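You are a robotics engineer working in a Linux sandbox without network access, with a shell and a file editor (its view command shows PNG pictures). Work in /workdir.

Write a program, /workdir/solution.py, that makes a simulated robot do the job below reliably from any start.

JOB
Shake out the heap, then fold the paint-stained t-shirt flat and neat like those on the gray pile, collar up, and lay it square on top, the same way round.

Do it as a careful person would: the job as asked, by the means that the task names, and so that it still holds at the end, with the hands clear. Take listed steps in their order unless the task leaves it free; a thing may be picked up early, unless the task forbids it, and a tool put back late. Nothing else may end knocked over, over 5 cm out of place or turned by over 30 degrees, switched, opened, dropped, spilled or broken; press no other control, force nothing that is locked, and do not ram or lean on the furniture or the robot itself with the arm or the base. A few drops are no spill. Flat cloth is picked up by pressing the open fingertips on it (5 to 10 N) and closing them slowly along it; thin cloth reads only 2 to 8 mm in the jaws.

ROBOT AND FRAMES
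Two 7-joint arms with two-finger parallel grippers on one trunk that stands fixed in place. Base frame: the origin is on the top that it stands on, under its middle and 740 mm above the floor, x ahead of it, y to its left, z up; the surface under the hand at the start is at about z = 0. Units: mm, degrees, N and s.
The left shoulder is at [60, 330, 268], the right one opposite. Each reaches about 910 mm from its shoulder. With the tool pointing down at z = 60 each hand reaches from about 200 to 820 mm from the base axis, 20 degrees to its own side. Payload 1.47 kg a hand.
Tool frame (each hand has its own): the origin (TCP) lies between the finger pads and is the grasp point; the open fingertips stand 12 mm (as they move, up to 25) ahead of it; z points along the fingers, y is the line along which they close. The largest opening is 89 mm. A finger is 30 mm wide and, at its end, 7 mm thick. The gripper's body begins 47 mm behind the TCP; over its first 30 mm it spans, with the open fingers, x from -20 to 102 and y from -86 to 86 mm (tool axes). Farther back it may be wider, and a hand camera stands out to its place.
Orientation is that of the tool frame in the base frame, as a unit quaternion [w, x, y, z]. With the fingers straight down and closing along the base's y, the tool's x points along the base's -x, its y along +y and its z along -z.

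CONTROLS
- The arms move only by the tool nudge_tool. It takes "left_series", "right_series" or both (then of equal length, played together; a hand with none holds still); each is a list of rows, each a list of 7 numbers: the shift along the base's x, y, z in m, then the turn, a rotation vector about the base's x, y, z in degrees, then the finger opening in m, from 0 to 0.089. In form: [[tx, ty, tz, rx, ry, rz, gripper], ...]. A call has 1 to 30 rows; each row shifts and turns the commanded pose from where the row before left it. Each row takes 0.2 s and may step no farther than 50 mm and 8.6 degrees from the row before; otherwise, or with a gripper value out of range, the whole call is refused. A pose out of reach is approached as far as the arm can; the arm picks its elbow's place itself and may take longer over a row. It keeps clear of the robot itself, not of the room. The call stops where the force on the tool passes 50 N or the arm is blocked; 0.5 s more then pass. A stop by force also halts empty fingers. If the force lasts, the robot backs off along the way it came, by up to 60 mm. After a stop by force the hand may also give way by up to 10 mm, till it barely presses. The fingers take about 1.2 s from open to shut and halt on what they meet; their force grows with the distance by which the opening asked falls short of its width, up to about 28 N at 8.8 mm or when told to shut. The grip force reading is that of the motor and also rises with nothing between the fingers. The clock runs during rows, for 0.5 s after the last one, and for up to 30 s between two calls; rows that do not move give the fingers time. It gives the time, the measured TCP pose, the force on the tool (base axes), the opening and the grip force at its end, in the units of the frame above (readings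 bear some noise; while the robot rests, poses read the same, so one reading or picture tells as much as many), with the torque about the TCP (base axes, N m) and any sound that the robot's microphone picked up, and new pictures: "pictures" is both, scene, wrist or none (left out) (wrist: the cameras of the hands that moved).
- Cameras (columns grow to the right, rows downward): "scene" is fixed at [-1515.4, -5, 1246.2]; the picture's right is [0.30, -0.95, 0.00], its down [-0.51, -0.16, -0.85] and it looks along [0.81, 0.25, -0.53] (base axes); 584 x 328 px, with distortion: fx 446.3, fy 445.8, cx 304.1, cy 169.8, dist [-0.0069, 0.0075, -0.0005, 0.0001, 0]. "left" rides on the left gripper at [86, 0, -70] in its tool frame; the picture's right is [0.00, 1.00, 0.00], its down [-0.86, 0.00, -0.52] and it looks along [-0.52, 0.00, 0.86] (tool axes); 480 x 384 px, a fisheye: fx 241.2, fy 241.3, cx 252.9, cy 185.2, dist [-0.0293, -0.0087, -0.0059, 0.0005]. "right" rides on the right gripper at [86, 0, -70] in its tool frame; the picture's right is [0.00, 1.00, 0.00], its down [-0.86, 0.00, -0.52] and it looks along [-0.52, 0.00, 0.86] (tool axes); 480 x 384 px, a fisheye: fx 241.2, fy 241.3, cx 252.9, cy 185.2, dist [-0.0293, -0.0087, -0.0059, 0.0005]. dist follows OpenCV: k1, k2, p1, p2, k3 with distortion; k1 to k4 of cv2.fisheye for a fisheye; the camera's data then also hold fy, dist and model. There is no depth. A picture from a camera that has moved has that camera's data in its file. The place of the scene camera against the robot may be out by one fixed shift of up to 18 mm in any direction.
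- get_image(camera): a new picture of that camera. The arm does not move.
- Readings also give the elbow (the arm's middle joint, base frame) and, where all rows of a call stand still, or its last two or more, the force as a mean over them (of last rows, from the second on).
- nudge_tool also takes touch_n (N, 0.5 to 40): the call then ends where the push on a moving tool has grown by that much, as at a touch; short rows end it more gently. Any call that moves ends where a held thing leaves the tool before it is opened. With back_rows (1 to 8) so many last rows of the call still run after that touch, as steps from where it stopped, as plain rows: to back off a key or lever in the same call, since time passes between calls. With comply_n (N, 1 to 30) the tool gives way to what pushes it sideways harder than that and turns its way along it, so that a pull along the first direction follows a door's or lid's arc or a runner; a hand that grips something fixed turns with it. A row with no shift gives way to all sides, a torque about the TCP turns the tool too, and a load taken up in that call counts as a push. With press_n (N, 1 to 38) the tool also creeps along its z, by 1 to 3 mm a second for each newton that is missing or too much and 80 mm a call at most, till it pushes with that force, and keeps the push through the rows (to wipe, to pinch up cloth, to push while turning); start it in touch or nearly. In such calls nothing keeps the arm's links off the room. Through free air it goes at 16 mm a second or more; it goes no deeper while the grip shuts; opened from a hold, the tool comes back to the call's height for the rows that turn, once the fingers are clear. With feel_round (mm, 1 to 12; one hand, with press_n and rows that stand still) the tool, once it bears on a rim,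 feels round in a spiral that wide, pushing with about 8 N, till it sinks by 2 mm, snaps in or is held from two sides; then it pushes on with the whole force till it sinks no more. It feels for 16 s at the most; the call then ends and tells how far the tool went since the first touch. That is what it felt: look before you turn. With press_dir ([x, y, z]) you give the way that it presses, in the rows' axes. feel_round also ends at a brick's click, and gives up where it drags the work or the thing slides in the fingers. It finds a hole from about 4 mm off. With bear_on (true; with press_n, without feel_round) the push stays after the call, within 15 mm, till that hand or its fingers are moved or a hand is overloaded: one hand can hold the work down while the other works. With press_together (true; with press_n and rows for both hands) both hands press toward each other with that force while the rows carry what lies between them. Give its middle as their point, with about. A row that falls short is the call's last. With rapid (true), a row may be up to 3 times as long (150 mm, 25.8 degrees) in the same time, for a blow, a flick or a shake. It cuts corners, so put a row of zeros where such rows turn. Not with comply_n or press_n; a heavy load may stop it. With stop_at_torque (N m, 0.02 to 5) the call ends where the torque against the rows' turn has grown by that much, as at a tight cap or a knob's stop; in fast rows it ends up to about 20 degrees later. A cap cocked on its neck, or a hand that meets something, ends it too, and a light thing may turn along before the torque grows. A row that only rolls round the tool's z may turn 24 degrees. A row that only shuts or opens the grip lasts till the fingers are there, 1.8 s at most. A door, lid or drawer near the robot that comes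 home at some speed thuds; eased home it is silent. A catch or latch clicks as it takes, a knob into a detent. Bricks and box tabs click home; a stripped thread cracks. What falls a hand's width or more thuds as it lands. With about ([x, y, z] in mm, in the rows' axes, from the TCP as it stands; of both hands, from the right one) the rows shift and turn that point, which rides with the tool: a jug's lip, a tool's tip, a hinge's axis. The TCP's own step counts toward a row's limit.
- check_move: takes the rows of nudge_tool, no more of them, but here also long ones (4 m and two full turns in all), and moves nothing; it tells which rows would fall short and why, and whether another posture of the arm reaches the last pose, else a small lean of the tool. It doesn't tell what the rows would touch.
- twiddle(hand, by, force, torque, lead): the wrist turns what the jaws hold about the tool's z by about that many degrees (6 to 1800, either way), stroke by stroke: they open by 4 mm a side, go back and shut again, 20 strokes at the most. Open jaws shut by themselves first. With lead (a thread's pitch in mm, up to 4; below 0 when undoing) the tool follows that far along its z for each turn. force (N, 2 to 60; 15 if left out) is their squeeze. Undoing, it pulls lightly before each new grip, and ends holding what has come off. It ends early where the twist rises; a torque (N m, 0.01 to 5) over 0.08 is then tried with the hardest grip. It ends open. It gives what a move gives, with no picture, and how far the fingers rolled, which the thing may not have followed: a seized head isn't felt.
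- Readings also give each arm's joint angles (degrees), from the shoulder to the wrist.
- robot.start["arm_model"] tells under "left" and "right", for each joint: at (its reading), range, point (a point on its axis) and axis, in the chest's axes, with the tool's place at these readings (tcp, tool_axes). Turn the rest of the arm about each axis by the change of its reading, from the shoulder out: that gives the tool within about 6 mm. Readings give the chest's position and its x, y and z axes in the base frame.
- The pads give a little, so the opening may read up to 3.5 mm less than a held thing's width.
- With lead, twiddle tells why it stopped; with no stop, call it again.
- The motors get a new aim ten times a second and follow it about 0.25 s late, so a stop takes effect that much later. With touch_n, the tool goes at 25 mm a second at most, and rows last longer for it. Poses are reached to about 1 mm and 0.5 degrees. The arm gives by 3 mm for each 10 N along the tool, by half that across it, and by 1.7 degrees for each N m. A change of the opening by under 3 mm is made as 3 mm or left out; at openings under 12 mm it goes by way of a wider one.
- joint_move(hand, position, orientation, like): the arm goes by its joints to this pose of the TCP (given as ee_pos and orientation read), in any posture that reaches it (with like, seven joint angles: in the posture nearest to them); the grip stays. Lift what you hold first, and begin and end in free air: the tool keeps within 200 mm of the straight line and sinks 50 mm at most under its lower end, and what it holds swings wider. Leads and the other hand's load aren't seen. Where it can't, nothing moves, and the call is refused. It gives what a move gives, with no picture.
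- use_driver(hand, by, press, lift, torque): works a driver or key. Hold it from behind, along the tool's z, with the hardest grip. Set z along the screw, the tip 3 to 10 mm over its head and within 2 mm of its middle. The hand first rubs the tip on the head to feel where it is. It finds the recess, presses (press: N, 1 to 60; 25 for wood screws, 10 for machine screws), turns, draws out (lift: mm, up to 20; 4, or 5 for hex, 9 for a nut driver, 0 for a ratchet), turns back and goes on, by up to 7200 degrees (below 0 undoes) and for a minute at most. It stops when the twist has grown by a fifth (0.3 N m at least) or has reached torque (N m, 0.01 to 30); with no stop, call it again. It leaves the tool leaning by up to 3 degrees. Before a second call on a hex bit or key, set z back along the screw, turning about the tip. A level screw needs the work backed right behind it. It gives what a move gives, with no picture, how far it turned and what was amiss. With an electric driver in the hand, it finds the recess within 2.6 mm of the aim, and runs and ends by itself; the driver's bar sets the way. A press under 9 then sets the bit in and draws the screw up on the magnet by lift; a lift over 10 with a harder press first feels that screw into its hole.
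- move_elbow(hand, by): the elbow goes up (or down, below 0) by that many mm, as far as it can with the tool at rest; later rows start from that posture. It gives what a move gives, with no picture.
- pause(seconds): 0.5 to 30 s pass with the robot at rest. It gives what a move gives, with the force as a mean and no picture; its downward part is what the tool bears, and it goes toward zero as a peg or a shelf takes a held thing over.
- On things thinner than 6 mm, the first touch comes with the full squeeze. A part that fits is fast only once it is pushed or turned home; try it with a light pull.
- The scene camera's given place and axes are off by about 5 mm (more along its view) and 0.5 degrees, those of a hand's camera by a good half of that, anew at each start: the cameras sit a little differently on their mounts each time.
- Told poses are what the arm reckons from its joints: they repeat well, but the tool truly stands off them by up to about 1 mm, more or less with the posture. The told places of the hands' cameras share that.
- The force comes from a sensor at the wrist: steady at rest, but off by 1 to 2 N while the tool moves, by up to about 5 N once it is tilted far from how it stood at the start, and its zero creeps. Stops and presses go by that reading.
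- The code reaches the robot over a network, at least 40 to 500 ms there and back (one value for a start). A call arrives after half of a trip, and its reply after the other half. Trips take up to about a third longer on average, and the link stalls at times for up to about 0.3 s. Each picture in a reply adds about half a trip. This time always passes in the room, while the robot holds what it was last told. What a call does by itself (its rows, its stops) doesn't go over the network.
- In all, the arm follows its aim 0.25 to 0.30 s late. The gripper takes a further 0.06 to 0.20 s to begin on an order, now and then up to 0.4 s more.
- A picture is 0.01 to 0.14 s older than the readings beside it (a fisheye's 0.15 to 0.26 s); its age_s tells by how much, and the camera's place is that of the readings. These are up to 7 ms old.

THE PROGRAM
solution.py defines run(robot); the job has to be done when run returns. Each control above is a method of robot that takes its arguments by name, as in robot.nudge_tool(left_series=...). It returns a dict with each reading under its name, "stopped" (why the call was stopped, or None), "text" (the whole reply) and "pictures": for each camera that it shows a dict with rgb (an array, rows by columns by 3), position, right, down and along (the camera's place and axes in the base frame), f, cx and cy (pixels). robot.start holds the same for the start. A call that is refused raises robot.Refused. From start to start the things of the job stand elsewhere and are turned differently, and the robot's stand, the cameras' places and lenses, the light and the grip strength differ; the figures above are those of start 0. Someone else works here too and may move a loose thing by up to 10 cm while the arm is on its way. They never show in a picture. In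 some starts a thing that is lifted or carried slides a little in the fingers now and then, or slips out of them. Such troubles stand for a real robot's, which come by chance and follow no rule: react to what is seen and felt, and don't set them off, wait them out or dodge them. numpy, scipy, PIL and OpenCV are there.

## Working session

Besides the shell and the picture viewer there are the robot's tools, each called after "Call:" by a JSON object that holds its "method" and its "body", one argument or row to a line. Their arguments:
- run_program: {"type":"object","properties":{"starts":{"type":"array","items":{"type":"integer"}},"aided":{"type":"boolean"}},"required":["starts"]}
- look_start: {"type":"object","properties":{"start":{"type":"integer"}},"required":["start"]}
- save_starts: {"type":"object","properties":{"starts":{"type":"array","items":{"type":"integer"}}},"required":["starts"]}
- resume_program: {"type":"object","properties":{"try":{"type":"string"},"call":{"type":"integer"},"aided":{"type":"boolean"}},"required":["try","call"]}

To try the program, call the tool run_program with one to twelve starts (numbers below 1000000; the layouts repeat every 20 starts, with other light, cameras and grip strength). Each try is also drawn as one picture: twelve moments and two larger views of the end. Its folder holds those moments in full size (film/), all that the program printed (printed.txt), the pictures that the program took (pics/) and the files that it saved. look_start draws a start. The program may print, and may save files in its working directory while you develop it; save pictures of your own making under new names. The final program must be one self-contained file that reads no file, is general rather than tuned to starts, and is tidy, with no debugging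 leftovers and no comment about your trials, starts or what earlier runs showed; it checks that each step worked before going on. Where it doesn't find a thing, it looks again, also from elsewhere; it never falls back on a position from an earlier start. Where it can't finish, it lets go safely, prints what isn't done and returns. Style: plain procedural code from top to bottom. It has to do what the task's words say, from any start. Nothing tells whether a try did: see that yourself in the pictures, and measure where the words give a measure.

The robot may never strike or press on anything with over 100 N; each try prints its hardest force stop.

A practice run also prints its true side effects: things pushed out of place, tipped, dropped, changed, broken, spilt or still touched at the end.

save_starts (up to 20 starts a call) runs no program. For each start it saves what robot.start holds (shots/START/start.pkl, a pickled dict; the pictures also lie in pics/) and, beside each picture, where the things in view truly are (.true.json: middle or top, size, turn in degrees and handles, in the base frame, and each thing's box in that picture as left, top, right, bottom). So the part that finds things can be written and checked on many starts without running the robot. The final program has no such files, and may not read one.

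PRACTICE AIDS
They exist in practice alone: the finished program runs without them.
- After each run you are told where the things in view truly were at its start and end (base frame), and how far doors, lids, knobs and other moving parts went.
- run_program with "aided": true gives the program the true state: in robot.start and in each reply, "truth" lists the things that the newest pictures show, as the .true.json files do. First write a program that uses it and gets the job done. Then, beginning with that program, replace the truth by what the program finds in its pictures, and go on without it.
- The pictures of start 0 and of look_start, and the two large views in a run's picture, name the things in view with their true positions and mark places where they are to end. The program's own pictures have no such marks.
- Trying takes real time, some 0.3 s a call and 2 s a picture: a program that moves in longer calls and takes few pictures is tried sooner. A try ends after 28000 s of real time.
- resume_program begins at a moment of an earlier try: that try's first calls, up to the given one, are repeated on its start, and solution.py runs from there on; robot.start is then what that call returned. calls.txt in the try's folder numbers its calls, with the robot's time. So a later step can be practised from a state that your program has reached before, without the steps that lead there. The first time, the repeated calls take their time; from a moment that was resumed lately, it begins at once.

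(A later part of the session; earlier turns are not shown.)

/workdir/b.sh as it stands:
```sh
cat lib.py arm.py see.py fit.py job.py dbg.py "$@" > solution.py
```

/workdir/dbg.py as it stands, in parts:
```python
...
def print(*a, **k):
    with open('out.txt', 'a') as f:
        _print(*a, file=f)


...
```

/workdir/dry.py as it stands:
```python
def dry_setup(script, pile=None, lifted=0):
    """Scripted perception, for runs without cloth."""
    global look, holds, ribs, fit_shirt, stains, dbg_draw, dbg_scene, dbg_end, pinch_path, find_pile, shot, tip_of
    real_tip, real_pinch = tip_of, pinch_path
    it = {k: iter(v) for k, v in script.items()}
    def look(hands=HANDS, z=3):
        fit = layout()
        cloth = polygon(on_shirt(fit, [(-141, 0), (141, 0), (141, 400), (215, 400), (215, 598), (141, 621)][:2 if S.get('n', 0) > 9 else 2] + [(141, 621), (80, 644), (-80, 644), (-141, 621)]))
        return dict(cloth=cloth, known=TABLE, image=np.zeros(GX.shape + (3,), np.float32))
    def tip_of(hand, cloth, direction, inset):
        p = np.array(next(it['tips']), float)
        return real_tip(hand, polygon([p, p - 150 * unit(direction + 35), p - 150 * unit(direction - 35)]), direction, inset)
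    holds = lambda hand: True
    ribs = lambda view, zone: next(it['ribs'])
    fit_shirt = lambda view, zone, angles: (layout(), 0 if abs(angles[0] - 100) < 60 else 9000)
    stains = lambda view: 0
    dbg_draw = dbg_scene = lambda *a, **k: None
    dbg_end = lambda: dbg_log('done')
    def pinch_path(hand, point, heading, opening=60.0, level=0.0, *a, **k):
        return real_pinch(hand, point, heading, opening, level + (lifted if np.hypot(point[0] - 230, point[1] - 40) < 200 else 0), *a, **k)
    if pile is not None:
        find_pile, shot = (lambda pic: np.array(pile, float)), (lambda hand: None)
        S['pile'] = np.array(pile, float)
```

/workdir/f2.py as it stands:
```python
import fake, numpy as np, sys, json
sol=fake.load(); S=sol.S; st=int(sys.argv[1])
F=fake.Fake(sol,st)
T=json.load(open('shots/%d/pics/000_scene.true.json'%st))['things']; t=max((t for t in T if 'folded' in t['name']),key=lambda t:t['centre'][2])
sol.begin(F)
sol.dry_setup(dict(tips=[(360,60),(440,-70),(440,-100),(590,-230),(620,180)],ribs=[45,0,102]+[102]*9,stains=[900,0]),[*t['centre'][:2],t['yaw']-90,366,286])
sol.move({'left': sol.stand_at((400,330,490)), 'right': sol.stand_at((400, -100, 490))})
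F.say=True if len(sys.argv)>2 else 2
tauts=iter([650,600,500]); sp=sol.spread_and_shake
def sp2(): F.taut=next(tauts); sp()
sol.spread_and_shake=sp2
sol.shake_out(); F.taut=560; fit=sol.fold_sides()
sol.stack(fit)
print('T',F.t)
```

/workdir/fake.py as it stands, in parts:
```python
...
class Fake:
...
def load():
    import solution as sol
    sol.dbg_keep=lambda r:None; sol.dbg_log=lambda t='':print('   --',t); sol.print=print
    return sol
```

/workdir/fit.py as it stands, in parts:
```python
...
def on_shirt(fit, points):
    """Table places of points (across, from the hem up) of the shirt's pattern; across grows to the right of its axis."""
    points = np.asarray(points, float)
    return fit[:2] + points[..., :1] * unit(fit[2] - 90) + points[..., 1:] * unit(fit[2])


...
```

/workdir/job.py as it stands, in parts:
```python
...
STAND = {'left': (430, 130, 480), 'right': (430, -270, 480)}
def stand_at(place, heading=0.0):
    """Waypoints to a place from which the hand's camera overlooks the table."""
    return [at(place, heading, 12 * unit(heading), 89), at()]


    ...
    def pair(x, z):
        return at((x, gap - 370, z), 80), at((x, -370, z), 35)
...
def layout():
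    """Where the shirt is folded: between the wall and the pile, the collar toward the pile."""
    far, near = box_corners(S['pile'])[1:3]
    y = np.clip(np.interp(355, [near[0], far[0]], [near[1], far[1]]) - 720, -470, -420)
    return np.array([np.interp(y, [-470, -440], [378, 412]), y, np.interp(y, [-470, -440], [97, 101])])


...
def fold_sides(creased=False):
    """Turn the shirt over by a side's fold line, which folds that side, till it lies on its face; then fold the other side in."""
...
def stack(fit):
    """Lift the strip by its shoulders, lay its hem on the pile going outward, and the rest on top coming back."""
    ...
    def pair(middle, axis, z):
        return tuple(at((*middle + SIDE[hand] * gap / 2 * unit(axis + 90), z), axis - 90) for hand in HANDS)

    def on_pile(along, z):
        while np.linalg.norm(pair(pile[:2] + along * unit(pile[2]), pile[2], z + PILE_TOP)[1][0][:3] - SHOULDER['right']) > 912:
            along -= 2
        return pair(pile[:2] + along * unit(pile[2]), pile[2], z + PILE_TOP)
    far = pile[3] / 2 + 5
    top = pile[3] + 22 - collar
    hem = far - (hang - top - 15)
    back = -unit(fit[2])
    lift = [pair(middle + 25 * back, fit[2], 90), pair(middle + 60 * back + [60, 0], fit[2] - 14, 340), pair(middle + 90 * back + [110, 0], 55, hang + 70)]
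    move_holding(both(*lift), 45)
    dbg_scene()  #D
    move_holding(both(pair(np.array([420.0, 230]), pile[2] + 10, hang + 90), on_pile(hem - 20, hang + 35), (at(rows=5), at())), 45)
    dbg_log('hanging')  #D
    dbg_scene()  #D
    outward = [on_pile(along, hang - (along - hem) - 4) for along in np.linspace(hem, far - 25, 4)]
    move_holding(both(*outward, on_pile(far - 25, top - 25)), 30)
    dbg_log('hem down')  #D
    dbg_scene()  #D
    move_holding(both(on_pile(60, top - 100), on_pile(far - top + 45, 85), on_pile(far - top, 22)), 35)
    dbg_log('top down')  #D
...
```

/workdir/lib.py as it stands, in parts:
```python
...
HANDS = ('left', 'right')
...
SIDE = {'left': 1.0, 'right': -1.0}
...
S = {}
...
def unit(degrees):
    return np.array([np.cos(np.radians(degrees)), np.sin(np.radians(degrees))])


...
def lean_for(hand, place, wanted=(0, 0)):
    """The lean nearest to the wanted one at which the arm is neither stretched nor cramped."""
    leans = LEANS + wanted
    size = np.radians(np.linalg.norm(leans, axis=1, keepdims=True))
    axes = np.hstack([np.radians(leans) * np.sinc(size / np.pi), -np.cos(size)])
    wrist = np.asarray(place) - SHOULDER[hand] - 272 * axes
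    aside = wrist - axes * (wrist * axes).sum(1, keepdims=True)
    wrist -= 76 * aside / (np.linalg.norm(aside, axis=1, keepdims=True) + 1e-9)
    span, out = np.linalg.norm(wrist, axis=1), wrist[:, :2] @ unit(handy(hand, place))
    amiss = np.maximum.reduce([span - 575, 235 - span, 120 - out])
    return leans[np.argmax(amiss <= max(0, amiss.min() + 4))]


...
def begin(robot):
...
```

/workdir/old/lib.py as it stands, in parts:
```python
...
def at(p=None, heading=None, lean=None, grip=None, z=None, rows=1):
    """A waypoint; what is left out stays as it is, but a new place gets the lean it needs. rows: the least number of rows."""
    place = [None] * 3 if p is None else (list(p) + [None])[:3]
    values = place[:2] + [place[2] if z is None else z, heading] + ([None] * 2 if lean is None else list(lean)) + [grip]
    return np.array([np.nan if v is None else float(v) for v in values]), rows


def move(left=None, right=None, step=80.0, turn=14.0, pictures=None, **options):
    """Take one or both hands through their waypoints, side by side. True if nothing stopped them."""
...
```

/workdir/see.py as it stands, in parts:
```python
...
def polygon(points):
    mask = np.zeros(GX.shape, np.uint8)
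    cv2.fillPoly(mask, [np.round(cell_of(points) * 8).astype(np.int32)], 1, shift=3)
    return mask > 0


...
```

```bash
cd /workdir; python - <<'EOF'
s=open('dry.py').read()
s=s.replace("global look, holds,","global width, look, holds,")
s=s.replace("""        fit = layout()
        cloth = polygon(on_shirt(fit, [(-141, 0), (141, 0), (141, 400), (215, 400), (215, 598), (141, 621)][:2 if S.get('n', 0) > 9 else 2] + [(141, 621), (80, 644), (-80, 644), (-141, 621)]))""",
"""        fit = layout() if z != 8 else np.array([460, layout()[1] + 5, 92])
        cloth = polygon(on_shirt(fit, [(-141, 0), (141, 0), (141, 645), (74, 682), (-74, 682), (-141, 645)]))""")
s=s.replace("    holds = lambda hand: True\n","    holds = lambda hand: True\n    real_width = width\n    width = lambda hand: max(3.5, real_width(hand))\n")
open('dry.py','w').write(s)
EOF
sh b.sh dry.py; for s in 5 2 8 10; do echo == $s; rm -f out.txt; python f2.py $s 2>&1 | cut -c1-200 | tail -22; done
```

```text
== 5
   swivel right 15 [-11.  27.] joint j1 2 err 0.0
   -- laid
   held fit [ 412. -420.  101.] 0 9000
   -- folded
   flat fit [ 412. -420.  101.] 0 stains 0 layout [ 412. -420.  101.]
   edge [-142. -141. -142. -142. -141. -142. -142. -141. -142.] creased False hem top -1.0 645.0
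   -- side
   -- gap 595 pull 2.6
   -- laid
   flat fit [ 412. -420.  101.] 0 stains 0 layout [ 412. -420.  101.]
   edge [-142. -141. -142. -142. -141. -142. -142. -141. -142.] creased True hem top -1.0 645.0
   -- side
   -- folded
   strip [[-143.0, -143.0, -142.0, -142.0, -142.0, -143.0, -143.0, -143.0, -142.0], [140.0, 141.0, 141.0, 141.0, 142.0, 142.0, 140.0, 141.0, 141.0]] [[-1.0, 658.0], [0.0, 658.0]] [[-119.0, 618.0], [11
   pile [425. 461.   4. 366. 286.]
   -- shoulders
   -- hanging
   -- hem down
   swivel right 6 [10. 30.] elbow j1 -103 err 0.0
   -- top down
   -- done
T 172.80000000000004
== 2
   -- hanging
t=161.5 rows=23 l [558, 477, 372] miss=54 v=28 r [578, 230, 364] miss=0 v=16 (1, 4) arms=-2 wall=127 mast=165 base=380 cramp=571 j7=19   <<<<
   -- hem down
   swivel left 13 [ 0. 38.] joint j1 163 err 18.0
   swivel right -12 [ 7. 29.] joint j1 31 err 0.0
t=167.8 rows=13 l [267, 438, 94] miss=317 v=5 r [295, 201, 95] miss=0 v=6 (0, 3) arms=111 wall=128 mast=212 base=153 cramp=512 j7=16   <<<<
   -- top down
   TIGHT left [0. 0.] [262. 435.  70. -82. -12.  -8.   0.] [214. 428. 184. -82. -12.  -8.  36.]
   TIGHT left [0. 0.] [262. 435.  70. -82. -12.  -8.   0.] [248. 433.  74. -82. -15.  -8.  36.]
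t=169.1 rows=3 l [254, 436, 97] miss=320 v=1 r [280, 199, 92] miss=0 v=1 (0, 3) arms=107 wall=128 mast=205 base=133 cramp=504 j7=14   <<<<
   TIGHT left [0. 0.] [248. 433.  74. -82. -15.  -8.  36.] [214. 428. 184. -82. -12.  -8.  36.]
t=170.6 rows=4 l [219, 431, 207] miss=329 v=11 r [247, 195, 202] miss=0 v=6 (0, 3) arms=102 wall=128 mast=193 base=112 cramp=497 j7=13   <<<<
   TIGHT left [0. 0.] [214. 428. 184. -82. -12.  -8.  36.] [363. 337. 490.   0.  12.   0.  89.]
   TIGHT left [0. 0.] [214. 428. 184. -82. -12.  -8.  36.] [396. 377. 363. -55.   4.   0.  54.]
   TIGHT left [0. 0.] [214. 428. 184. -82. -12.  -8.  36.] [347. 407. 261. -82.  -4.  -2.  36.]
t=171.7 rows=2 l [349, 408, 285] miss=276 v=8 r [362, 175, 283] miss=0 v=7 (0, 4) arms=131 wall=128 mast=222 base=163 cramp=527 j7=22   <<<<
   swivel left 7 [  0. 100.] joint j1 167 err 55.0
t=174.5 rows=3 l [395, 377, 385] miss=179 v=86 r [421, 68, 381] miss=0 v=18 (1, 4) arms=137 wall=126 mast=250 base=284 cramp=547 j7=35   <<<<
   swivel left -5 [ 0. 51.] elbow j1 175 err 63.0
t=177.7 rows=5 l [361, 337, 502] miss=157 v=15 r [428, -130, 492] miss=0 v=19 (6, 5) arms=254 wall=57 mast=259 base=329 cramp=537 j7=90   <<<<
   -- done
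T 177.70000000000005
== 8
   swivel right 13 [-6. 26.] joint j1 1 err 0.0
   -- laid
   held fit [ 412. -420.  101.] 0 9000
   -- folded
   flat fit [ 412. -420.  101.] 0 stains 0 layout [ 412. -420.  101.]
   edge [-142. -141. -142. -142. -141. -142. -142. -141. -142.] creased False hem top -1.0 645.0
   -- side
   -- gap 595 pull 2.6
   -- laid
   flat fit [ 412. -420.  101.] 0 stains 0 layout [ 412. -420.  101.]
   edge [-142. -141. -142. -142. -141. -142. -142. -141. -142.] creased True hem top -1.0 645.0
   -- side
   -- folded
   strip [[-143.0, -143.0, -142.0, -142.0, -142.0, -143.0, -143.0, -143.0, -142.0], [140.0, 141.0, 141.0, 141.0, 142.0, 142.0, 140.0, 141.0, 141.0]] [[-1.0, 658.0], [0.0, 658.0]] [[-119.0, 618.0], [11
   pile [402. 485. -19. 366. 286.]
   -- shoulders
   -- hanging
   -- hem down
   swivel right 13 [-22.  29.] elbow j1 -87 err 1.0
   -- top down
   -- done
T 173.40000000000003
== 10
   -- laid
   held fit [ 412. -420.  101.] 0 9000
   -- folded
   flat fit [ 412. -420.  101.] 0 stains 0 layout [ 412. -420.  101.]
   edge [-142. -141. -142. -142. -141. -142. -142. -141. -142.] creased False hem top -1.0 645.0
   -- side
   -- gap 595 pull 2.6
   -- laid
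   flat fit [ 412. -420.  101.] 0 stains 0 layout [ 412. -420.  101.]
   edge [-142. -141. -142. -142. -141. -142. -142. -141. -142.] creased True hem top -1.0 645.0
   -- side
   -- folded
   strip [[-143.0, -143.0, -142.0, -142.0, -142.0, -143.0, -143.0, -143.0, -142.0], [140.0, 141.0, 141.0, 141.0, 142.0, 142.0, 140.0, 141.0, 141.0]] [[-1.0, 658.0], [0.0, 658.0]] [[-119.0, 618.0], [11
   pile [429. 507.  16. 366. 286.]
   -- shoulders
t=158.7 rows=18 l [288, 570, 717] miss=32 v=54 r [345, 340, 699] miss=0 v=11 (1, 1) arms=11 wall=128 mast=115 base=305 cramp=571 j7=45   <<<<
   -- hanging
   -- hem down
   swivel right 6 [ 8. 31.] elbow j1 -104 err 1.0
   -- top down
   -- done
T 172.40000000000003
```

```bash
cd /workdir; cat fake.py; python - <<'EOF'
import json
for st in range(20):
    T=json.load(open('/workdir/shots/%d/pics/000_scene.true.json'%st))['things']; t=max((t for t in T if 'folded' in t['name']),key=lambda t:t['centre'][2])
    print(st, t['centre'], t['yaw']-90)
EOF
```

```text
"""Kinematic stand-in: runs rows through my IK model and reports misses and clearances."""
import pickle, numpy as np, importlib, sys
from scipy.spatial.transform import Rotation as Rot
def seg(a,b,c,d):
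    t=np.linspace(0,1,12)[:,None]
    return np.linalg.norm((a+(b-a)*t)[:,None]-(c+(d-c)*t)[None],axis=2).min()
class Fake:
    class Refused(Exception): pass
    def __init__(s,sol,start=0):
        s.sol=sol; s.start=pickle.load(open('/workdir/shots/%d/start.pkl'%start,'rb')); s.t=0
        s.q={h:np.array(s.start[h+'_joint angles'],float) for h in sol.HANDS}
        s.p={h:np.array(s.start[h+'_ee_pos'],float) for h in sol.HANDS}
        s.R={h:Rot.from_quat(np.roll(s.start[h+'_orientation'],-1)) for h in sol.HANDS}
        s.w={h:89. for h in sol.HANDS}; s.say=True; s.taut=470
    def ik(s,h,n=8):
        sol=s.sol; q=s.q[h]; lo,hi=sol.S['arms'][h]['range'].T; Rm=s.R[h].as_matrix()
        for _ in range(n):
            c,T,P,A=sol.chain(h,q)
            e=np.r_[s.p[h]-c,300*Rot.from_matrix(Rm@T.T).as_rotvec()]
            if np.linalg.norm(e)<0.3: break
            J=np.vstack([np.cross(A,c-P).T,300*A.T]); en=e*min(1,50/np.linalg.norm(e))
            for k in range(2):
                dq=np.degrees(J.T@np.linalg.solve(J@J.T+400*np.eye(6),en))
                bad=(q+dq<lo)|(q+dq>hi)
                if not bad.any(): break
                J[:,bad]=0
            q=np.clip(q+dq,lo,hi)
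        v=np.abs(q-s.q[h]).max(); s.q[h]=q
        return np.linalg.norm(e),v
    def limbs(s,h):
        c,T,P,A=s.sol.chain(h,s.q[h]); z=T[:,2]; x=T[:,0]; y=T[:,1]; o=35+s.w[h]*.4
        return [(P[0],P[3],60),(P[3],P[4],60),(P[3]+115*A[3]*s.sol.SIDE[h],P[4],38),(P[4],P[6],50),(P[6],c-90*z,45),(c-70*z-o*y,c-70*z+o*y,22),(c-70*z,c-70*z+80*x,28),(c-50*z,c+10*z,15+s.w[h]/2)]
    def reply(s):
        r=dict(t=s.t,stopped=None,text='',pictures={})
        for h in s.q:
            c,T,P,A=s.sol.chain(h,s.q[h]); ok=np.linalg.norm(c-s.p[h])<3
            r.update({h+'_ee_pos':(s.p[h] if ok else c).tolist(),h+'_orientation':np.roll(s.R[h].as_quat(),1).tolist(),h+'_joint angles':s.q[h].tolist(),h+'_gripper_width':max(s.w[h],4.3),h+'_finger_force':0,h+'_wrist_force':[0,max(0,0.2*(np.linalg.norm(s.p['left']-s.p['right'])-s.taut)),0],h+'_elbow':P[3].tolist()})
        return r
    def nudge_tool(s,left_series=None,right_series=None,**k):
        ser={h:v for h,v in (('left',left_series),('right',right_series)) if v}
        n=len(list(ser.values())[0]); miss={h:0 for h in ser}; sp={h:0 for h in ser}; arms=wall=mast=base=cramp=j7=1e9; which=()
        for i in range(n):
            for h,v in ser.items():
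                q0=s.q[h]
                for sub in range(4):
                    s.p[h]=s.p[h]+np.array(v[i][:3])*250; s.R[h]=Rot.from_rotvec(np.array(v[i][3:6])/4,degrees=True)*s.R[h]; s.w[h]=v[i][6]*1000
                    e,dv=s.ik(h)
                miss[h]=max(miss[h],e); sp[h]=max(sp[h],np.abs(s.q[h]-q0).max())
            L,R=s.limbs('left'),s.limbs('right')
            cramp=min(cramp,*[np.linalg.norm(l[0][0]-l[1][1]) for l in (L,R)]); j7=min(j7,*[175-abs(s.q[h][6]) for h in s.q])
            arms,which=min((arms,which),min((seg(a,b,c,d)-r1-r2,(i,j)) for i,(a,b,r1) in enumerate(L) for j,(c,d,r2) in enumerate(R)))
            wall=min(wall,min(min(a[1],b[1])-r+500+18 for a,b,r in R[:3]),min(min(a[1],b[1])-r+500 for a,b,r in R[3:]+L[3:]))
            mast=min(mast,min(seg(a,b,*s.sol.MAST)-r-22 for a,b,r in L+R))
            base=min(base,min(seg(a,b,np.array([60,y,0]),np.array([60,y,290]))-r-65 for a,b,r in L[3:]+R[3:] for y in (330,-330)))
        s.t+=n*.2+.7
        if s.say==True or (s.say and (max(miss.values())>3 or min(arms,wall,mast,base,cramp-205,j7+7)<10)): print('t=%.1f rows=%d'%(s.t,n),*['%s %s miss=%.0f v=%.0f'%(h[0],np.round(s.p[h]).astype(int).tolist(),miss[h],sp[h]) for h in ser],which,'arms=%.0f wall=%.0f mast=%.0f base=%.0f cramp=%.0f j7=%.0f'%(arms,wall,mast,base,cramp,j7), '  <<<<' if max(miss.values())>3 or min(arms,wall,mast,base,cramp-205,j7+7)<10 else '')
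        return s.reply()
    def joint_move(s,hand,like,**k):
        s.q[hand]=np.array(like); s.ik(hand); s.t+=1.5; return s.reply()
    def move_elbow(s,hand,by):
        sol=s.sol; Z=lambda q:sol.chain(hand,q)[2][3][2]; z=Z(s.q[hand])+by
        go=lambda w:sol.follow(hand,s.q[hand][None],s.p[hand],s.R[hand].as_matrix(),np.array([w*.7]))[0][0]
        way=max((1,-1),key=lambda w:Z(go(w))*np.sign(by))
        for _ in range(300):
            if (Z(s.q[hand])-z)*np.sign(by)>=0: break
            n=go(way)
            if (Z(n)-Z(s.q[hand]))*np.sign(by)<0: break
            s.q[hand]=n
        s.t+=1.5; return s.reply()
def load():
    import solution as sol
    sol.dbg_keep=lambda r:None; sol.dbg_log=lambda t='':print('   --',t); sol.print=print
    return sol
0 [423.0, 487.0, 38.0] -10.0
1 [412.0, 409.0, 38.0] 3.0
2 [413.0, 337.0, 38.0] 8.0
3 [413.0, 452.0, 38.0] 20.0
4 [444.0, 421.0, 38.0] -3.0
5 [425.0, 461.0, 38.0] 4.0
6 [428.0, 471.0, 38.0] 7.0
7 [422.0, 456.0, 38.0] 18.0
8 [402.0, 485.0, 38.0] -19.0
9 [463.0, 458.0, 38.0] 4.0
10 [429.0, 507.0, 38.0] 16.0
11 [415.0, 498.0, 38.0] -10.0
12 [428.0, 362.0, 38.0] -3.0
13 [440.0, 365.0, 38.0] 14.0
14 [426.0, 440.0, 38.0] -9.0
15 [437.0, 470.0, 38.0] 12.0
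16 [421.0, 405.0, 38.0] 2.0
17 [441.0, 502.0, 38.0] -11.0
18 [445.0, 473.0, 38.0] 2.0
19 [405.0, 369.0, 38.0] 9.0
```

```bash
cd /workdir; python - <<'EOF'
s=open('lib.py').read()
s=s.replace("235 - span, 120 - out])","235 - span, 120 - out - (hand == 'left') * np.clip(place[2] - 400, 0, 200)])")
open('lib.py','w').write(s)
s=open('job.py').read()
s=s.replace("""        return tuple(at((*middle + SIDE[hand] * gap / 2 * unit(axis + 90), z), axis - 90) for hand in HANDS)
""","""        lean = np.interp(z, [380, 720], [0, 55]) * unit(min(axis, 25))
        return tuple(at((*middle + SIDE[hand] * gap / 2 * unit(axis + 90), z), axis - 90, lean) for hand in HANDS)
""")
s=s.replace("""    lift = [pair(middle + 25 * back, fit[2], 90), pair(middle + 60 * back + [60, 0], fit[2] - 14, 340), pair(middle + 90 * back + [110, 0], 55, hang + 70)]""",
"""    lift = [pair(middle + 25 * back, fit[2], 90), pair(middle + 70 * back, fit[2] - 14, 340), pair(middle + 110 * back + [20, 0], 55, hang + 60)]""")
s=s.replace("pair(np.array([420.0, 230]), pile[2] + 10, hang + 90)","pair(np.array([440.0, 230]), pile[2] + 10, hang + 85)")
open('job.py','w').write(s)
EOF
cat > f3.py <<'EOF'
import fake, numpy as np, sys, json
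sol=fake.load(); S=sol.S; st=int(sys.argv[1])
F=fake.Fake(sol,st)
T=json.load(open('shots/%d/pics/000_scene.true.json'%st))['things']; t=max((t for t in T if 'folded' in t['name']),key=lambda t:t['centre'][2])
sol.begin(F); a=t['yaw']-90
sol.dry_setup(dict(ribs=[100]*9),[*(t['centre'][:2]+12*sol.unit(a)),a,353,283])
F.say=False; sol.dbg_log=lambda t='':None
sol.print=lambda *a: print(*a) if 'TIGHT' in a[0] or 'joint' in a else None
sol.move({h: sol.stand_at(sol.STAND[h]) for h in sol.HANDS})
F.say=True if len(sys.argv)>2 else 2
F.taut=610; fit=sol.fold_sides()
sol.stack(fit)
EOF
sh b.sh dry.py; nproc; for s in $(seq 0 19); do (python f3.py $s > tmp/f3_$s.txt 2>&1 &) ; done; sleep 45; for s in $(seq 0 19); do echo == $s; cut -c1-200 tmp/f3_$s.txt; done
```

```text
2
== 0
Traceback (most recent call last):
  File "/workdir/f3.py", line 11, in <module>
    F.taut=610; fit=sol.fold_sides()
                    ~~~~~~~~~~~~~~^^
  File "/workdir/solution.py", line 837, in fold_sides
    view, fit, amiss = look_flat()
                       ~~~~~~~~~^^
  File "/workdir/solution.py", line 775, in look_flat
    print('   flat fit', np.round(fit), amiss, 'stains', stains(view), 'layout', layout())  #D
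    ~~~~~^^^^^^^^^^^^^^^^^^^^^^^^^^^^^^^^^^^^^^^^^^^^^^^^^^^^^^^^^^^^^^^^^^^^^^^^^^^^^^^^^
  File "/workdir/f3.py", line 8, in <lambda>
    sol.print=lambda *a: print(*a) if 'TIGHT' in a[0] or 'joint' in a else None
                                                         ^^^^^^^^^^^^
ValueError: The truth value of an array with more than one element is ambiguous. Use a.any() or a.all()
== 1
Traceback (most recent call last):
  File "/workdir/f3.py", line 11, in <module>
    F.taut=610; fit=sol.fold_sides()
                    ~~~~~~~~~~~~~~^^
  File "/workdir/solution.py", line 837, in fold_sides
    view, fit, amiss = look_flat()
                       ~~~~~~~~~^^
  File "/workdir/solution.py", line 775, in look_flat
    print('   flat fit', np.round(fit), amiss, 'stains', stains(view), 'layout', layout())  #D
    ~~~~~^^^^^^^^^^^^^^^^^^^^^^^^^^^^^^^^^^^^^^^^^^^^^^^^^^^^^^^^^^^^^^^^^^^^^^^^^^^^^^^^^
  File "/workdir/f3.py", line 8, in <lambda>
    sol.print=lambda *a: print(*a) if 'TIGHT' in a[0] or 'joint' in a else None
                                                         ^^^^^^^^^^^^
ValueError: The truth value of an array with more than one element is ambiguous. Use a.any() or a.all()
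== 2
Traceback (most recent call last):
  File "/workdir/f3.py", line 11, in <module>
    F.taut=610; fit=sol.fold_sides()
                    ~~~~~~~~~~~~~~^^
  File "/workdir/solution.py", line 837, in fold_sides
    view, fit, amiss = look_flat()
                       ~~~~~~~~~^^
  File "/workdir/solution.py", line 775, in look_flat
    print('   flat fit', np.round(fit), amiss, 'stains', stains(view), 'layout', layout())  #D
    ~~~~~^^^^^^^^^^^^^^^^^^^^^^^^^^^^^^^^^^^^^^^^^^^^^^^^^^^^^^^^^^^^^^^^^^^^^^^^^^^^^^^^^
  File "/workdir/f3.py", line 8, in <lambda>
    sol.print=lambda *a: print(*a) if 'TIGHT' in a[0] or 'joint' in a else None
                                                         ^^^^^^^^^^^^
ValueError: The truth value of an array with more than one element is ambiguous. Use a.any() or a.all()
== 3
Traceback (most recent call last):
  File "/workdir/f3.py", line 11, in <module>
    F.taut=610; fit=sol.fold_sides()
                    ~~~~~~~~~~~~~~^^
  File "/workdir/solution.py", line 837, in fold_sides
    view, fit, amiss = look_flat()
                       ~~~~~~~~~^^
  File "/workdir/solution.py", line 775, in look_flat
    print('   flat fit', np.round(fit), amiss, 'stains', stains(view), 'layout', layout())  #D
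    ~~~~~^^^^^^^^^^^^^^^^^^^^^^^^^^^^^^^^^^^^^^^^^^^^^^^^^^^^^^^^^^^^^^^^^^^^^^^^^^^^^^^^^
  File "/workdir/f3.py", line 8, in <lambda>
    sol.print=lambda *a: print(*a) if 'TIGHT' in a[0] or 'joint' in a else None
                                                         ^^^^^^^^^^^^
ValueError: The truth value of an array with more than one element is ambiguous. Use a.any() or a.all()
== 4
Traceback (most recent call last):
  File "/workdir/f3.py", line 9, in <module>
    sol.move({h: sol.stand_at(sol.STAND[h]) for h in sol.HANDS})
    ~~~~~~~~^^^^^^^^^^^^^^^^^^^^^^^^^^^^^^^^^^^^^^^^^^^^^^^^^^^^
  File "/workdir/solution.py", line 253, in move
    play(poses_along(paths, step))
    ~~~~^^^^^^^^^^^^^^^^^^^^^^^^^^
  File "/workdir/solution.py", line 233, in play
    if rows > 30 or not all(keep_clear(hand, poses[hand], 8 if rows > 4 else -10) for hand in poses):
                        ~~~^^^^^^^^^^^^^^^^^^^^^^^^^^^^^^^^^^^^^^^^^^^^^^^^^^^^^^^^^^^^^^^^^^^^^^^^^
  File "/workdir/solution.py", line 233, in <genexpr>
    if rows > 30 or not all(keep_clear(hand, poses[hand], 8 if rows > 4 else -10) for hand in poses):
                            ~~~~~~~~~~^^^^^^^^^^^^^^^^^^^^^^^^^^^^^^^^^^^^^^^^^^^
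  File "/workdir/solution.py", line 188, in keep_clear
    print('   swivel', hand, swings[best], np.round(gaps[[own, best]]), 'elbow' if steady[best] else 'joint', 'j1', round(postures[best, 0]), 'err', np.abs(joints(hand) - postures[best]).max().round()
    ~~~~~^^^^^^^^^^^^^^^^^^^^^^^^^^^^^^^^^^^^^^^^^^^^^^^^^^^^^^^^^^^^^^^^^^^^^^^^^^^^^^^^^^^^^^^^^^^^^^^^^^^^^^^^^^^^^^^^^^^^^^^^^^^^^^^^^^^^^^^^^^^^^^^^^^^^^^^^^^^^^^^^^^^^^^^^^^^^^^^^^^^^^^^^^^^^^^^
  File "/workdir/f3.py", line 8, in <lambda>
    sol.print=lambda *a: print(*a) if 'TIGHT' in a[0] or 'joint' in a else None
                                                         ^^^^^^^^^^^^
ValueError: The truth value of an array with more than one element is ambiguous. Use a.any() or a.all()
== 5
Traceback (most recent call last):
  File "/workdir/f3.py", line 11, in <module>
    F.taut=610; fit=sol.fold_sides()
                    ~~~~~~~~~~~~~~^^
  File "/workdir/solution.py", line 837, in fold_sides
    view, fit, amiss = look_flat()
                       ~~~~~~~~~^^
  File "/workdir/solution.py", line 775, in look_flat
    print('   flat fit', np.round(fit), amiss, 'stains', stains(view), 'layout', layout())  #D
    ~~~~~^^^^^^^^^^^^^^^^^^^^^^^^^^^^^^^^^^^^^^^^^^^^^^^^^^^^^^^^^^^^^^^^^^^^^^^^^^^^^^^^^
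  File "/workdir/f3.py", line 8, in <lambda>
    sol.print=lambda *a: print(*a) if 'TIGHT' in a[0] or 'joint' in a else None
                                                         ^^^^^^^^^^^^
ValueError: The truth value of an array with more than one element is ambiguous. Use a.any() or a.all()
== 6
Traceback (most recent call last):
  File "/workdir/f3.py", line 11, in <module>
    F.taut=610; fit=sol.fold_sides()
                    ~~~~~~~~~~~~~~^^
  File "/workdir/solution.py", line 837, in fold_sides
    view, fit, amiss = look_flat()
                       ~~~~~~~~~^^
  File "/workdir/solution.py", line 775, in look_flat
    print('   flat fit', np.round(fit), amiss, 'stains', stains(view), 'layout', layout())  #D
    ~~~~~^^^^^^^^^^^^^^^^^^^^^^^^^^^^^^^^^^^^^^^^^^^^^^^^^^^^^^^^^^^^^^^^^^^^^^^^^^^^^^^^^
  File "/workdir/f3.py", line 8, in <lambda>
    sol.print=lambda *a: print(*a) if 'TIGHT' in a[0] or 'joint' in a else None
                                                         ^^^^^^^^^^^^
ValueError: The truth value of an array with more than one element is ambiguous. Use a.any() or a.all()
== 7
Traceback (most recent call last):
  File "/workdir/f3.py", line 9, in <module>
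    sol.move({h: sol.stand_at(sol.STAND[h]) for h in sol.HANDS})
    ~~~~~~~~^^^^^^^^^^^^^^^^^^^^^^^^^^^^^^^^^^^^^^^^^^^^^^^^^^^^
  File "/workdir/solution.py", line 253, in move
    play(poses_along(paths, step))
    ~~~~^^^^^^^^^^^^^^^^^^^^^^^^^^
  File "/workdir/solution.py", line 233, in play
    if rows > 30 or not all(keep_clear(hand, poses[hand], 8 if rows > 4 else -10) for hand in poses):
                        ~~~^^^^^^^^^^^^^^^^^^^^^^^^^^^^^^^^^^^^^^^^^^^^^^^^^^^^^^^^^^^^^^^^^^^^^^^^^
  File "/workdir/solution.py", line 233, in <genexpr>
    if rows > 30 or not all(keep_clear(hand, poses[hand], 8 if rows > 4 else -10) for hand in poses):
                            ~~~~~~~~~~^^^^^^^^^^^^^^^^^^^^^^^^^^^^^^^^^^^^^^^^^^^
  File "/workdir/solution.py", line 188, in keep_clear
    print('   swivel', hand, swings[best], np.round(gaps[[own, best]]), 'elbow' if steady[best] else 'joint', 'j1', round(postures[best, 0]), 'err', np.abs(joints(hand) - postures[best]).max().round()
    ~~~~~^^^^^^^^^^^^^^^^^^^^^^^^^^^^^^^^^^^^^^^^^^^^^^^^^^^^^^^^^^^^^^^^^^^^^^^^^^^^^^^^^^^^^^^^^^^^^^^^^^^^^^^^^^^^^^^^^^^^^^^^^^^^^^^^^^^^^^^^^^^^^^^^^^^^^^^^^^^^^^^^^^^^^^^^^^^^^^^^^^^^^^^^^^^^^^^
  File "/workdir/f3.py", line 8, in <lambda>
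    sol.print=lambda *a: print(*a) if 'TIGHT' in a[0] or 'joint' in a else None
                                                         ^^^^^^^^^^^^
ValueError: The truth value of an array with more than one element is ambiguous. Use a.any() or a.all()
== 8
Traceback (most recent call last):
  File "/workdir/f3.py", line 9, in <module>
    sol.move({h: sol.stand_at(sol.STAND[h]) for h in sol.HANDS})
    ~~~~~~~~^^^^^^^^^^^^^^^^^^^^^^^^^^^^^^^^^^^^^^^^^^^^^^^^^^^^
  File "/workdir/solution.py", line 253, in move
    play(poses_along(paths, step))
    ~~~~^^^^^^^^^^^^^^^^^^^^^^^^^^
  File "/workdir/solution.py", line 233, in play
    if rows > 30 or not all(keep_clear(hand, poses[hand], 8 if rows > 4 else -10) for hand in poses):
                        ~~~^^^^^^^^^^^^^^^^^^^^^^^^^^^^^^^^^^^^^^^^^^^^^^^^^^^^^^^^^^^^^^^^^^^^^^^^^
  File "/workdir/solution.py", line 233, in <genexpr>
    if rows > 30 or not all(keep_clear(hand, poses[hand], 8 if rows > 4 else -10) for hand in poses):
                            ~~~~~~~~~~^^^^^^^^^^^^^^^^^^^^^^^^^^^^^^^^^^^^^^^^^^^
  File "/workdir/solution.py", line 188, in keep_clear
    print('   swivel', hand, swings[best], np.round(gaps[[own, best]]), 'elbow' if steady[best] else 'joint', 'j1', round(postures[best, 0]), 'err', np.abs(joints(hand) - postures[best]).max().round()
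    ~~~~~^^^^^^^^^^^^^^^^^^^^^^^^^^^^^^^^^^^^^^^^^^^^^^^^^^^^^^^^^^^^^^^^^^^^^^^^^^^^^^^^^^^^^^^^^^^^^^^^^^^^^^^^^^^^^^^^^^^^^^^^^^^^^^^^^^^^^^^^^^^^^^^^^^^^^^^^^^^^^^^^^^^^^^^^^^^^^^^^^^^^^^^^^^^^^^^
  File "/workdir/f3.py", line 8, in <lambda>
    sol.print=lambda *a: print(*a) if 'TIGHT' in a[0] or 'joint' in a else None
                                                         ^^^^^^^^^^^^
ValueError: The truth value of an array with more than one element is ambiguous. Use a.any() or a.all()
== 9
Traceback (most recent call last):
  File "/workdir/f3.py", line 9, in <module>
    sol.move({h: sol.stand_at(sol.STAND[h]) for h in sol.HANDS})
    ~~~~~~~~^^^^^^^^^^^^^^^^^^^^^^^^^^^^^^^^^^^^^^^^^^^^^^^^^^^^
  File "/workdir/solution.py", line 253, in move
    play(poses_along(paths, step))
    ~~~~^^^^^^^^^^^^^^^^^^^^^^^^^^
  File "/workdir/solution.py", line 233, in play
    if rows > 30 or not all(keep_clear(hand, poses[hand], 8 if rows > 4 else -10) for hand in poses):
                        ~~~^^^^^^^^^^^^^^^^^^^^^^^^^^^^^^^^^^^^^^^^^^^^^^^^^^^^^^^^^^^^^^^^^^^^^^^^^
  File "/workdir/solution.py", line 233, in <genexpr>
    if rows > 30 or not all(keep_clear(hand, poses[hand], 8 if rows > 4 else -10) for hand in poses):
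                            ~~~~~~~~~~^^^^^^^^^^^^^^^^^^^^^^^^^^^^^^^^^^^^^^^^^^^
  File "/workdir/solution.py", line 188, in keep_clear
    print('   swivel', hand, swings[best], np.round(gaps[[own, best]]), 'elbow' if steady[best] else 'joint', 'j1', round(postures[best, 0]), 'err', np.abs(joints(hand) - postures[best]).max().round()
    ~~~~~^^^^^^^^^^^^^^^^^^^^^^^^^^^^^^^^^^^^^^^^^^^^^^^^^^^^^^^^^^^^^^^^^^^^^^^^^^^^^^^^^^^^^^^^^^^^^^^^^^^^^^^^^^^^^^^^^^^^^^^^^^^^^^^^^^^^^^^^^^^^^^^^^^^^^^^^^^^^^^^^^^^^^^^^^^^^^^^^^^^^^^^^^^^^^^^
  File "/workdir/f3.py", line 8, in <lambda>
    sol.print=lambda *a: print(*a) if 'TIGHT' in a[0] or 'joint' in a else None
                                                         ^^^^^^^^^^^^
ValueError: The truth value of an array with more than one element is ambiguous. Use a.any() or a.all()
== 10
Traceback (most recent call last):
  File "/workdir/f3.py", line 11, in <module>
    F.taut=610; fit=sol.fold_sides()
                    ~~~~~~~~~~~~~~^^
  File "/workdir/solution.py", line 837, in fold_sides
    view, fit, amiss = look_flat()
                       ~~~~~~~~~^^
  File "/workdir/solution.py", line 775, in look_flat
    print('   flat fit', np.round(fit), amiss, 'stains', stains(view), 'layout', layout())  #D
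    ~~~~~^^^^^^^^^^^^^^^^^^^^^^^^^^^^^^^^^^^^^^^^^^^^^^^^^^^^^^^^^^^^^^^^^^^^^^^^^^^^^^^^^
  File "/workdir/f3.py", line 8, in <lambda>
    sol.print=lambda *a: print(*a) if 'TIGHT' in a[0] or 'joint' in a else None
                                                         ^^^^^^^^^^^^
ValueError: The truth value of an array with more than one element is ambiguous. Use a.any() or a.all()
== 11
Traceback (most recent call last):
  File "/workdir/f3.py", line 11, in <module>
    F.taut=610; fit=sol.fold_sides()
                    ~~~~~~~~~~~~~~^^
  File "/workdir/solution.py", line 837, in fold_sides
    view, fit, amiss = look_flat()
                       ~~~~~~~~~^^
  File "/workdir/solution.py", line 775, in look_flat
    print('   flat fit', np.round(fit), amiss, 'stains', stains(view), 'layout', layout())  #D
    ~~~~~^^^^^^^^^^^^^^^^^^^^^^^^^^^^^^^^^^^^^^^^^^^^^^^^^^^^^^^^^^^^^^^^^^^^^^^^^^^^^^^^^
  File "/workdir/f3.py", line 8, in <lambda>
    sol.print=lambda *a: print(*a) if 'TIGHT' in a[0] or 'joint' in a else None
                                                         ^^^^^^^^^^^^
ValueError: The truth value of an array with more than one element is ambiguous. Use a.any() or a.all()
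== 12
Traceback (most recent call last):
  File "/workdir/f3.py", line 11, in <module>
    F.taut=610; fit=sol.fold_sides()
                    ~~~~~~~~~~~~~~^^
  File "/workdir/solution.py", line 837, in fold_sides
    view, fit, amiss = look_flat()
                       ~~~~~~~~~^^
  File "/workdir/solution.py", line 775, in look_flat
    print('   flat fit', np.round(fit), amiss, 'stains', stains(view), 'layout', layout())  #D
    ~~~~~^^^^^^^^^^^^^^^^^^^^^^^^^^^^^^^^^^^^^^^^^^^^^^^^^^^^^^^^^^^^^^^^^^^^^^^^^^^^^^^^^
  File "/workdir/f3.py", line 8, in <lambda>
    sol.print=lambda *a: print(*a) if 'TIGHT' in a[0] or 'joint' in a else None
                                                         ^^^^^^^^^^^^
ValueError: The truth value of an array with more than one element is ambiguous. Use a.any() or a.all()
== 13
Traceback (most recent call last):
  File "/workdir/f3.py", line 11, in <module>
    F.taut=610; fit=sol.fold_sides()
                    ~~~~~~~~~~~~~~^^
  File "/workdir/solution.py", line 837, in fold_sides
    view, fit, amiss = look_flat()
                       ~~~~~~~~~^^
  File "/workdir/solution.py", line 775, in look_flat
    print('   flat fit', np.round(fit), amiss, 'stains', stains(view), 'layout', layout())  #D
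    ~~~~~^^^^^^^^^^^^^^^^^^^^^^^^^^^^^^^^^^^^^^^^^^^^^^^^^^^^^^^^^^^^^^^^^^^^^^^^^^^^^^^^^
  File "/workdir/f3.py", line 8, in <lambda>
    sol.print=lambda *a: print(*a) if 'TIGHT' in a[0] or 'joint' in a else None
                                                         ^^^^^^^^^^^^
ValueError: The truth value of an array with more than one element is ambiguous. Use a.any() or a.all()
== 14
Traceback (most recent call last):
  File "/workdir/f3.py", line 11, in <module>
    F.taut=610; fit=sol.fold_sides()
                    ~~~~~~~~~~~~~~^^
  File "/workdir/solution.py", line 837, in fold_sides
    view, fit, amiss = look_flat()
                       ~~~~~~~~~^^
  File "/workdir/solution.py", line 775, in look_flat
    print('   flat fit', np.round(fit), amiss, 'stains', stains(view), 'layout', layout())  #D
    ~~~~~^^^^^^^^^^^^^^^^^^^^^^^^^^^^^^^^^^^^^^^^^^^^^^^^^^^^^^^^^^^^^^^^^^^^^^^^^^^^^^^^^
  File "/workdir/f3.py", line 8, in <lambda>
    sol.print=lambda *a: print(*a) if 'TIGHT' in a[0] or 'joint' in a else None
                                                         ^^^^^^^^^^^^
ValueError: The truth value of an array with more than one element is ambiguous. Use a.any() or a.all()
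== 15
Traceback (most recent call last):
  File "/workdir/f3.py", line 11, in <module>
    F.taut=610; fit=sol.fold_sides()
                    ~~~~~~~~~~~~~~^^
  File "/workdir/solution.py", line 837, in fold_sides
    view, fit, amiss = look_flat()
                       ~~~~~~~~~^^
  File "/workdir/solution.py", line 775, in look_flat
    print('   flat fit', np.round(fit), amiss, 'stains', stains(view), 'layout', layout())  #D
    ~~~~~^^^^^^^^^^^^^^^^^^^^^^^^^^^^^^^^^^^^^^^^^^^^^^^^^^^^^^^^^^^^^^^^^^^^^^^^^^^^^^^^^
  File "/workdir/f3.py", line 8, in <lambda>
    sol.print=lambda *a: print(*a) if 'TIGHT' in a[0] or 'joint' in a else None
                                                         ^^^^^^^^^^^^
ValueError: The truth value of an array with more than one element is ambiguous. Use a.any() or a.all()
== 16
Traceback (most recent call last):
  File "/workdir/f3.py", line 11, in <module>
    F.taut=610; fit=sol.fold_sides()
                    ~~~~~~~~~~~~~~^^
  File "/workdir/solution.py", line 837, in fold_sides
    view, fit, amiss = look_flat()
                       ~~~~~~~~~^^
  File "/workdir/solution.py", line 775, in look_flat
    print('   flat fit', np.round(fit), amiss, 'stains', stains(view), 'layout', layout())  #D
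    ~~~~~^^^^^^^^^^^^^^^^^^^^^^^^^^^^^^^^^^^^^^^^^^^^^^^^^^^^^^^^^^^^^^^^^^^^^^^^^^^^^^^^^
  File "/workdir/f3.py", line 8, in <lambda>
    sol.print=lambda *a: print(*a) if 'TIGHT' in a[0] or 'joint' in a else None
                                                         ^^^^^^^^^^^^
ValueError: The truth value of an array with more than one element is ambiguous. Use a.any() or a.all()
== 17
Traceback (most recent call last):
  File "/workdir/f3.py", line 11, in <module>
    F.taut=610; fit=sol.fold_sides()
                    ~~~~~~~~~~~~~~^^
  File "/workdir/solution.py", line 837, in fold_sides
    view, fit, amiss = look_flat()
                       ~~~~~~~~~^^
  File "/workdir/solution.py", line 775, in look_flat
    print('   flat fit', np.round(fit), amiss, 'stains', stains(view), 'layout', layout())  #D
    ~~~~~^^^^^^^^^^^^^^^^^^^^^^^^^^^^^^^^^^^^^^^^^^^^^^^^^^^^^^^^^^^^^^^^^^^^^^^^^^^^^^^^^
  File "/workdir/f3.py", line 8, in <lambda>
    sol.print=lambda *a: print(*a) if 'TIGHT' in a[0] or 'joint' in a else None
                                                         ^^^^^^^^^^^^
ValueError: The truth value of an array with more than one element is ambiguous. Use a.any() or a.all()
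== 18
Traceback (most recent call last):
  File "/workdir/f3.py", line 11, in <module>
    F.taut=610; fit=sol.fold_sides()
                    ~~~~~~~~~~~~~~^^
  File "/workdir/solution.py", line 837, in fold_sides
    view, fit, amiss = look_flat()
                       ~~~~~~~~~^^
  File "/workdir/solution.py", line 775, in look_flat
    print('   flat fit', np.round(fit), amiss, 'stains', stains(view), 'layout', layout())  #D
    ~~~~~^^^^^^^^^^^^^^^^^^^^^^^^^^^^^^^^^^^^^^^^^^^^^^^^^^^^^^^^^^^^^^^^^^^^^^^^^^^^^^^^^
  File "/workdir/f3.py", line 8, in <lambda>
    sol.print=lambda *a: print(*a) if 'TIGHT' in a[0] or 'joint' in a else None
                                                         ^^^^^^^^^^^^
ValueError: The truth value of an array with more than one element is ambiguous. Use a.any() or a.all()
== 19
Traceback (most recent call last):
  File "/workdir/f3.py", line 11, in <module>
    F.taut=610; fit=sol.fold_sides()
                    ~~~~~~~~~~~~~~^^
  File "/workdir/solution.py", line 837, in fold_sides
    view, fit, amiss = look_flat()
                       ~~~~~~~~~^^
  File "/workdir/solution.py", line 775, in look_flat
    print('   flat fit', np.round(fit), amiss, 'stains', stains(view), 'layout', layout())  #D
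    ~~~~~^^^^^^^^^^^^^^^^^^^^^^^^^^^^^^^^^^^^^^^^^^^^^^^^^^^^^^^^^^^^^^^^^^^^^^^^^^^^^^^^^
  File "/workdir/f3.py", line 8, in <lambda>
    sol.print=lambda *a: print(*a) if 'TIGHT' in a[0] or 'joint' in a else None
                                                         ^^^^^^^^^^^^
ValueError: The truth value of an array with more than one element is ambiguous. Use a.any() or a.all()
```

```bash
cd /workdir; sed -i "s/or 'joint' in a else None/or 'joint' in str(a) else None/" f3.py
cat > fall.sh <<'EOF'
# sh fall.sh script starts... : runs the fake on these piles
f=$1; shift; sh b.sh dry.py
export OMP_NUM_THREADS=1 OPENBLAS_NUM_THREADS=1
echo "$@" | tr ' ' '\n' | xargs -P 2 -I{} sh -c "python $f {} > tmp/f_{}.txt 2>&1"
for s in "$@"; do echo == $s; tail -8 tmp/f_$s.txt | cut -c1-170; done
EOF
time sh fall.sh f3.py 5 2 8 10 3 9 12 13 17 19
```

```text
== 5
   swivel right -7 [ 0. 29.] joint j1 -25 err 0.0
== 2
t=24.3 rows=16 l [428, 130, 492] miss=0 v=11 r [428, -270, 492] miss=0 v=15 (5, 5) arms=215 wall=2 mast=110 base=89 cramp=236 j7=73   <<<<
== 8
   swivel right -17 [ 9. 47.] joint j1 2 err 0.0
   swivel right 15 [-33.  27.] joint j1 -2 err 0.0
   swivel right -7 [ 0. 28.] joint j1 -30 err 0.0
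== 10
   swivel right -5 [ 9. 27.] joint j1 0 err 0.0
   swivel right -2 [ 2. 31.] joint j1 -21 err 0.0
== 3
   swivel right -7 [ 2. 28.] joint j1 -1 err 0.0
== 9
   swivel right -17 [ 2. 37.] joint j1 2 err 0.0
   swivel right 15 [-36.  27.] joint j1 -4 err 0.0
   swivel right -4 [ 0. 30.] joint j1 -25 err 0.0
== 12
   swivel right -5 [ 5. 25.] joint j1 -3 err 0.0
t=25.8 rows=16 l [428, 130, 492] miss=0 v=11 r [428, -270, 492] miss=0 v=14 (5, 5) arms=215 wall=2 mast=110 base=89 cramp=237 j7=77   <<<<
== 13
   swivel right -4 [ 8. 25.] joint j1 -2 err 0.0
t=25.8 rows=16 l [428, 130, 492] miss=0 v=11 r [428, -270, 492] miss=0 v=14 (5, 5) arms=215 wall=2 mast=110 base=89 cramp=237 j7=77   <<<<
== 17
   swivel right -9 [ 0. 32.] joint j1 -31 err 0.0
t=60.2 rows=20 l [624, 582, 358] miss=0 v=4 r [569, 336, 342] miss=81 v=21 (6, 7) arms=126 wall=128 mast=62 base=197 cramp=579 j7=0   <<<<
   swivel right -10 [ 0. 30.] joint j1 -123 err 0.0
== 19
t=24.3 rows=16 l [428, 130, 492] miss=0 v=11 r [428, -270, 492] miss=0 v=14 (5, 5) arms=215 wall=2 mast=110 base=89 cramp=236 j7=78   <<<<
real	0m12.464s
user	0m24.171s
sys	0m0.438s
```

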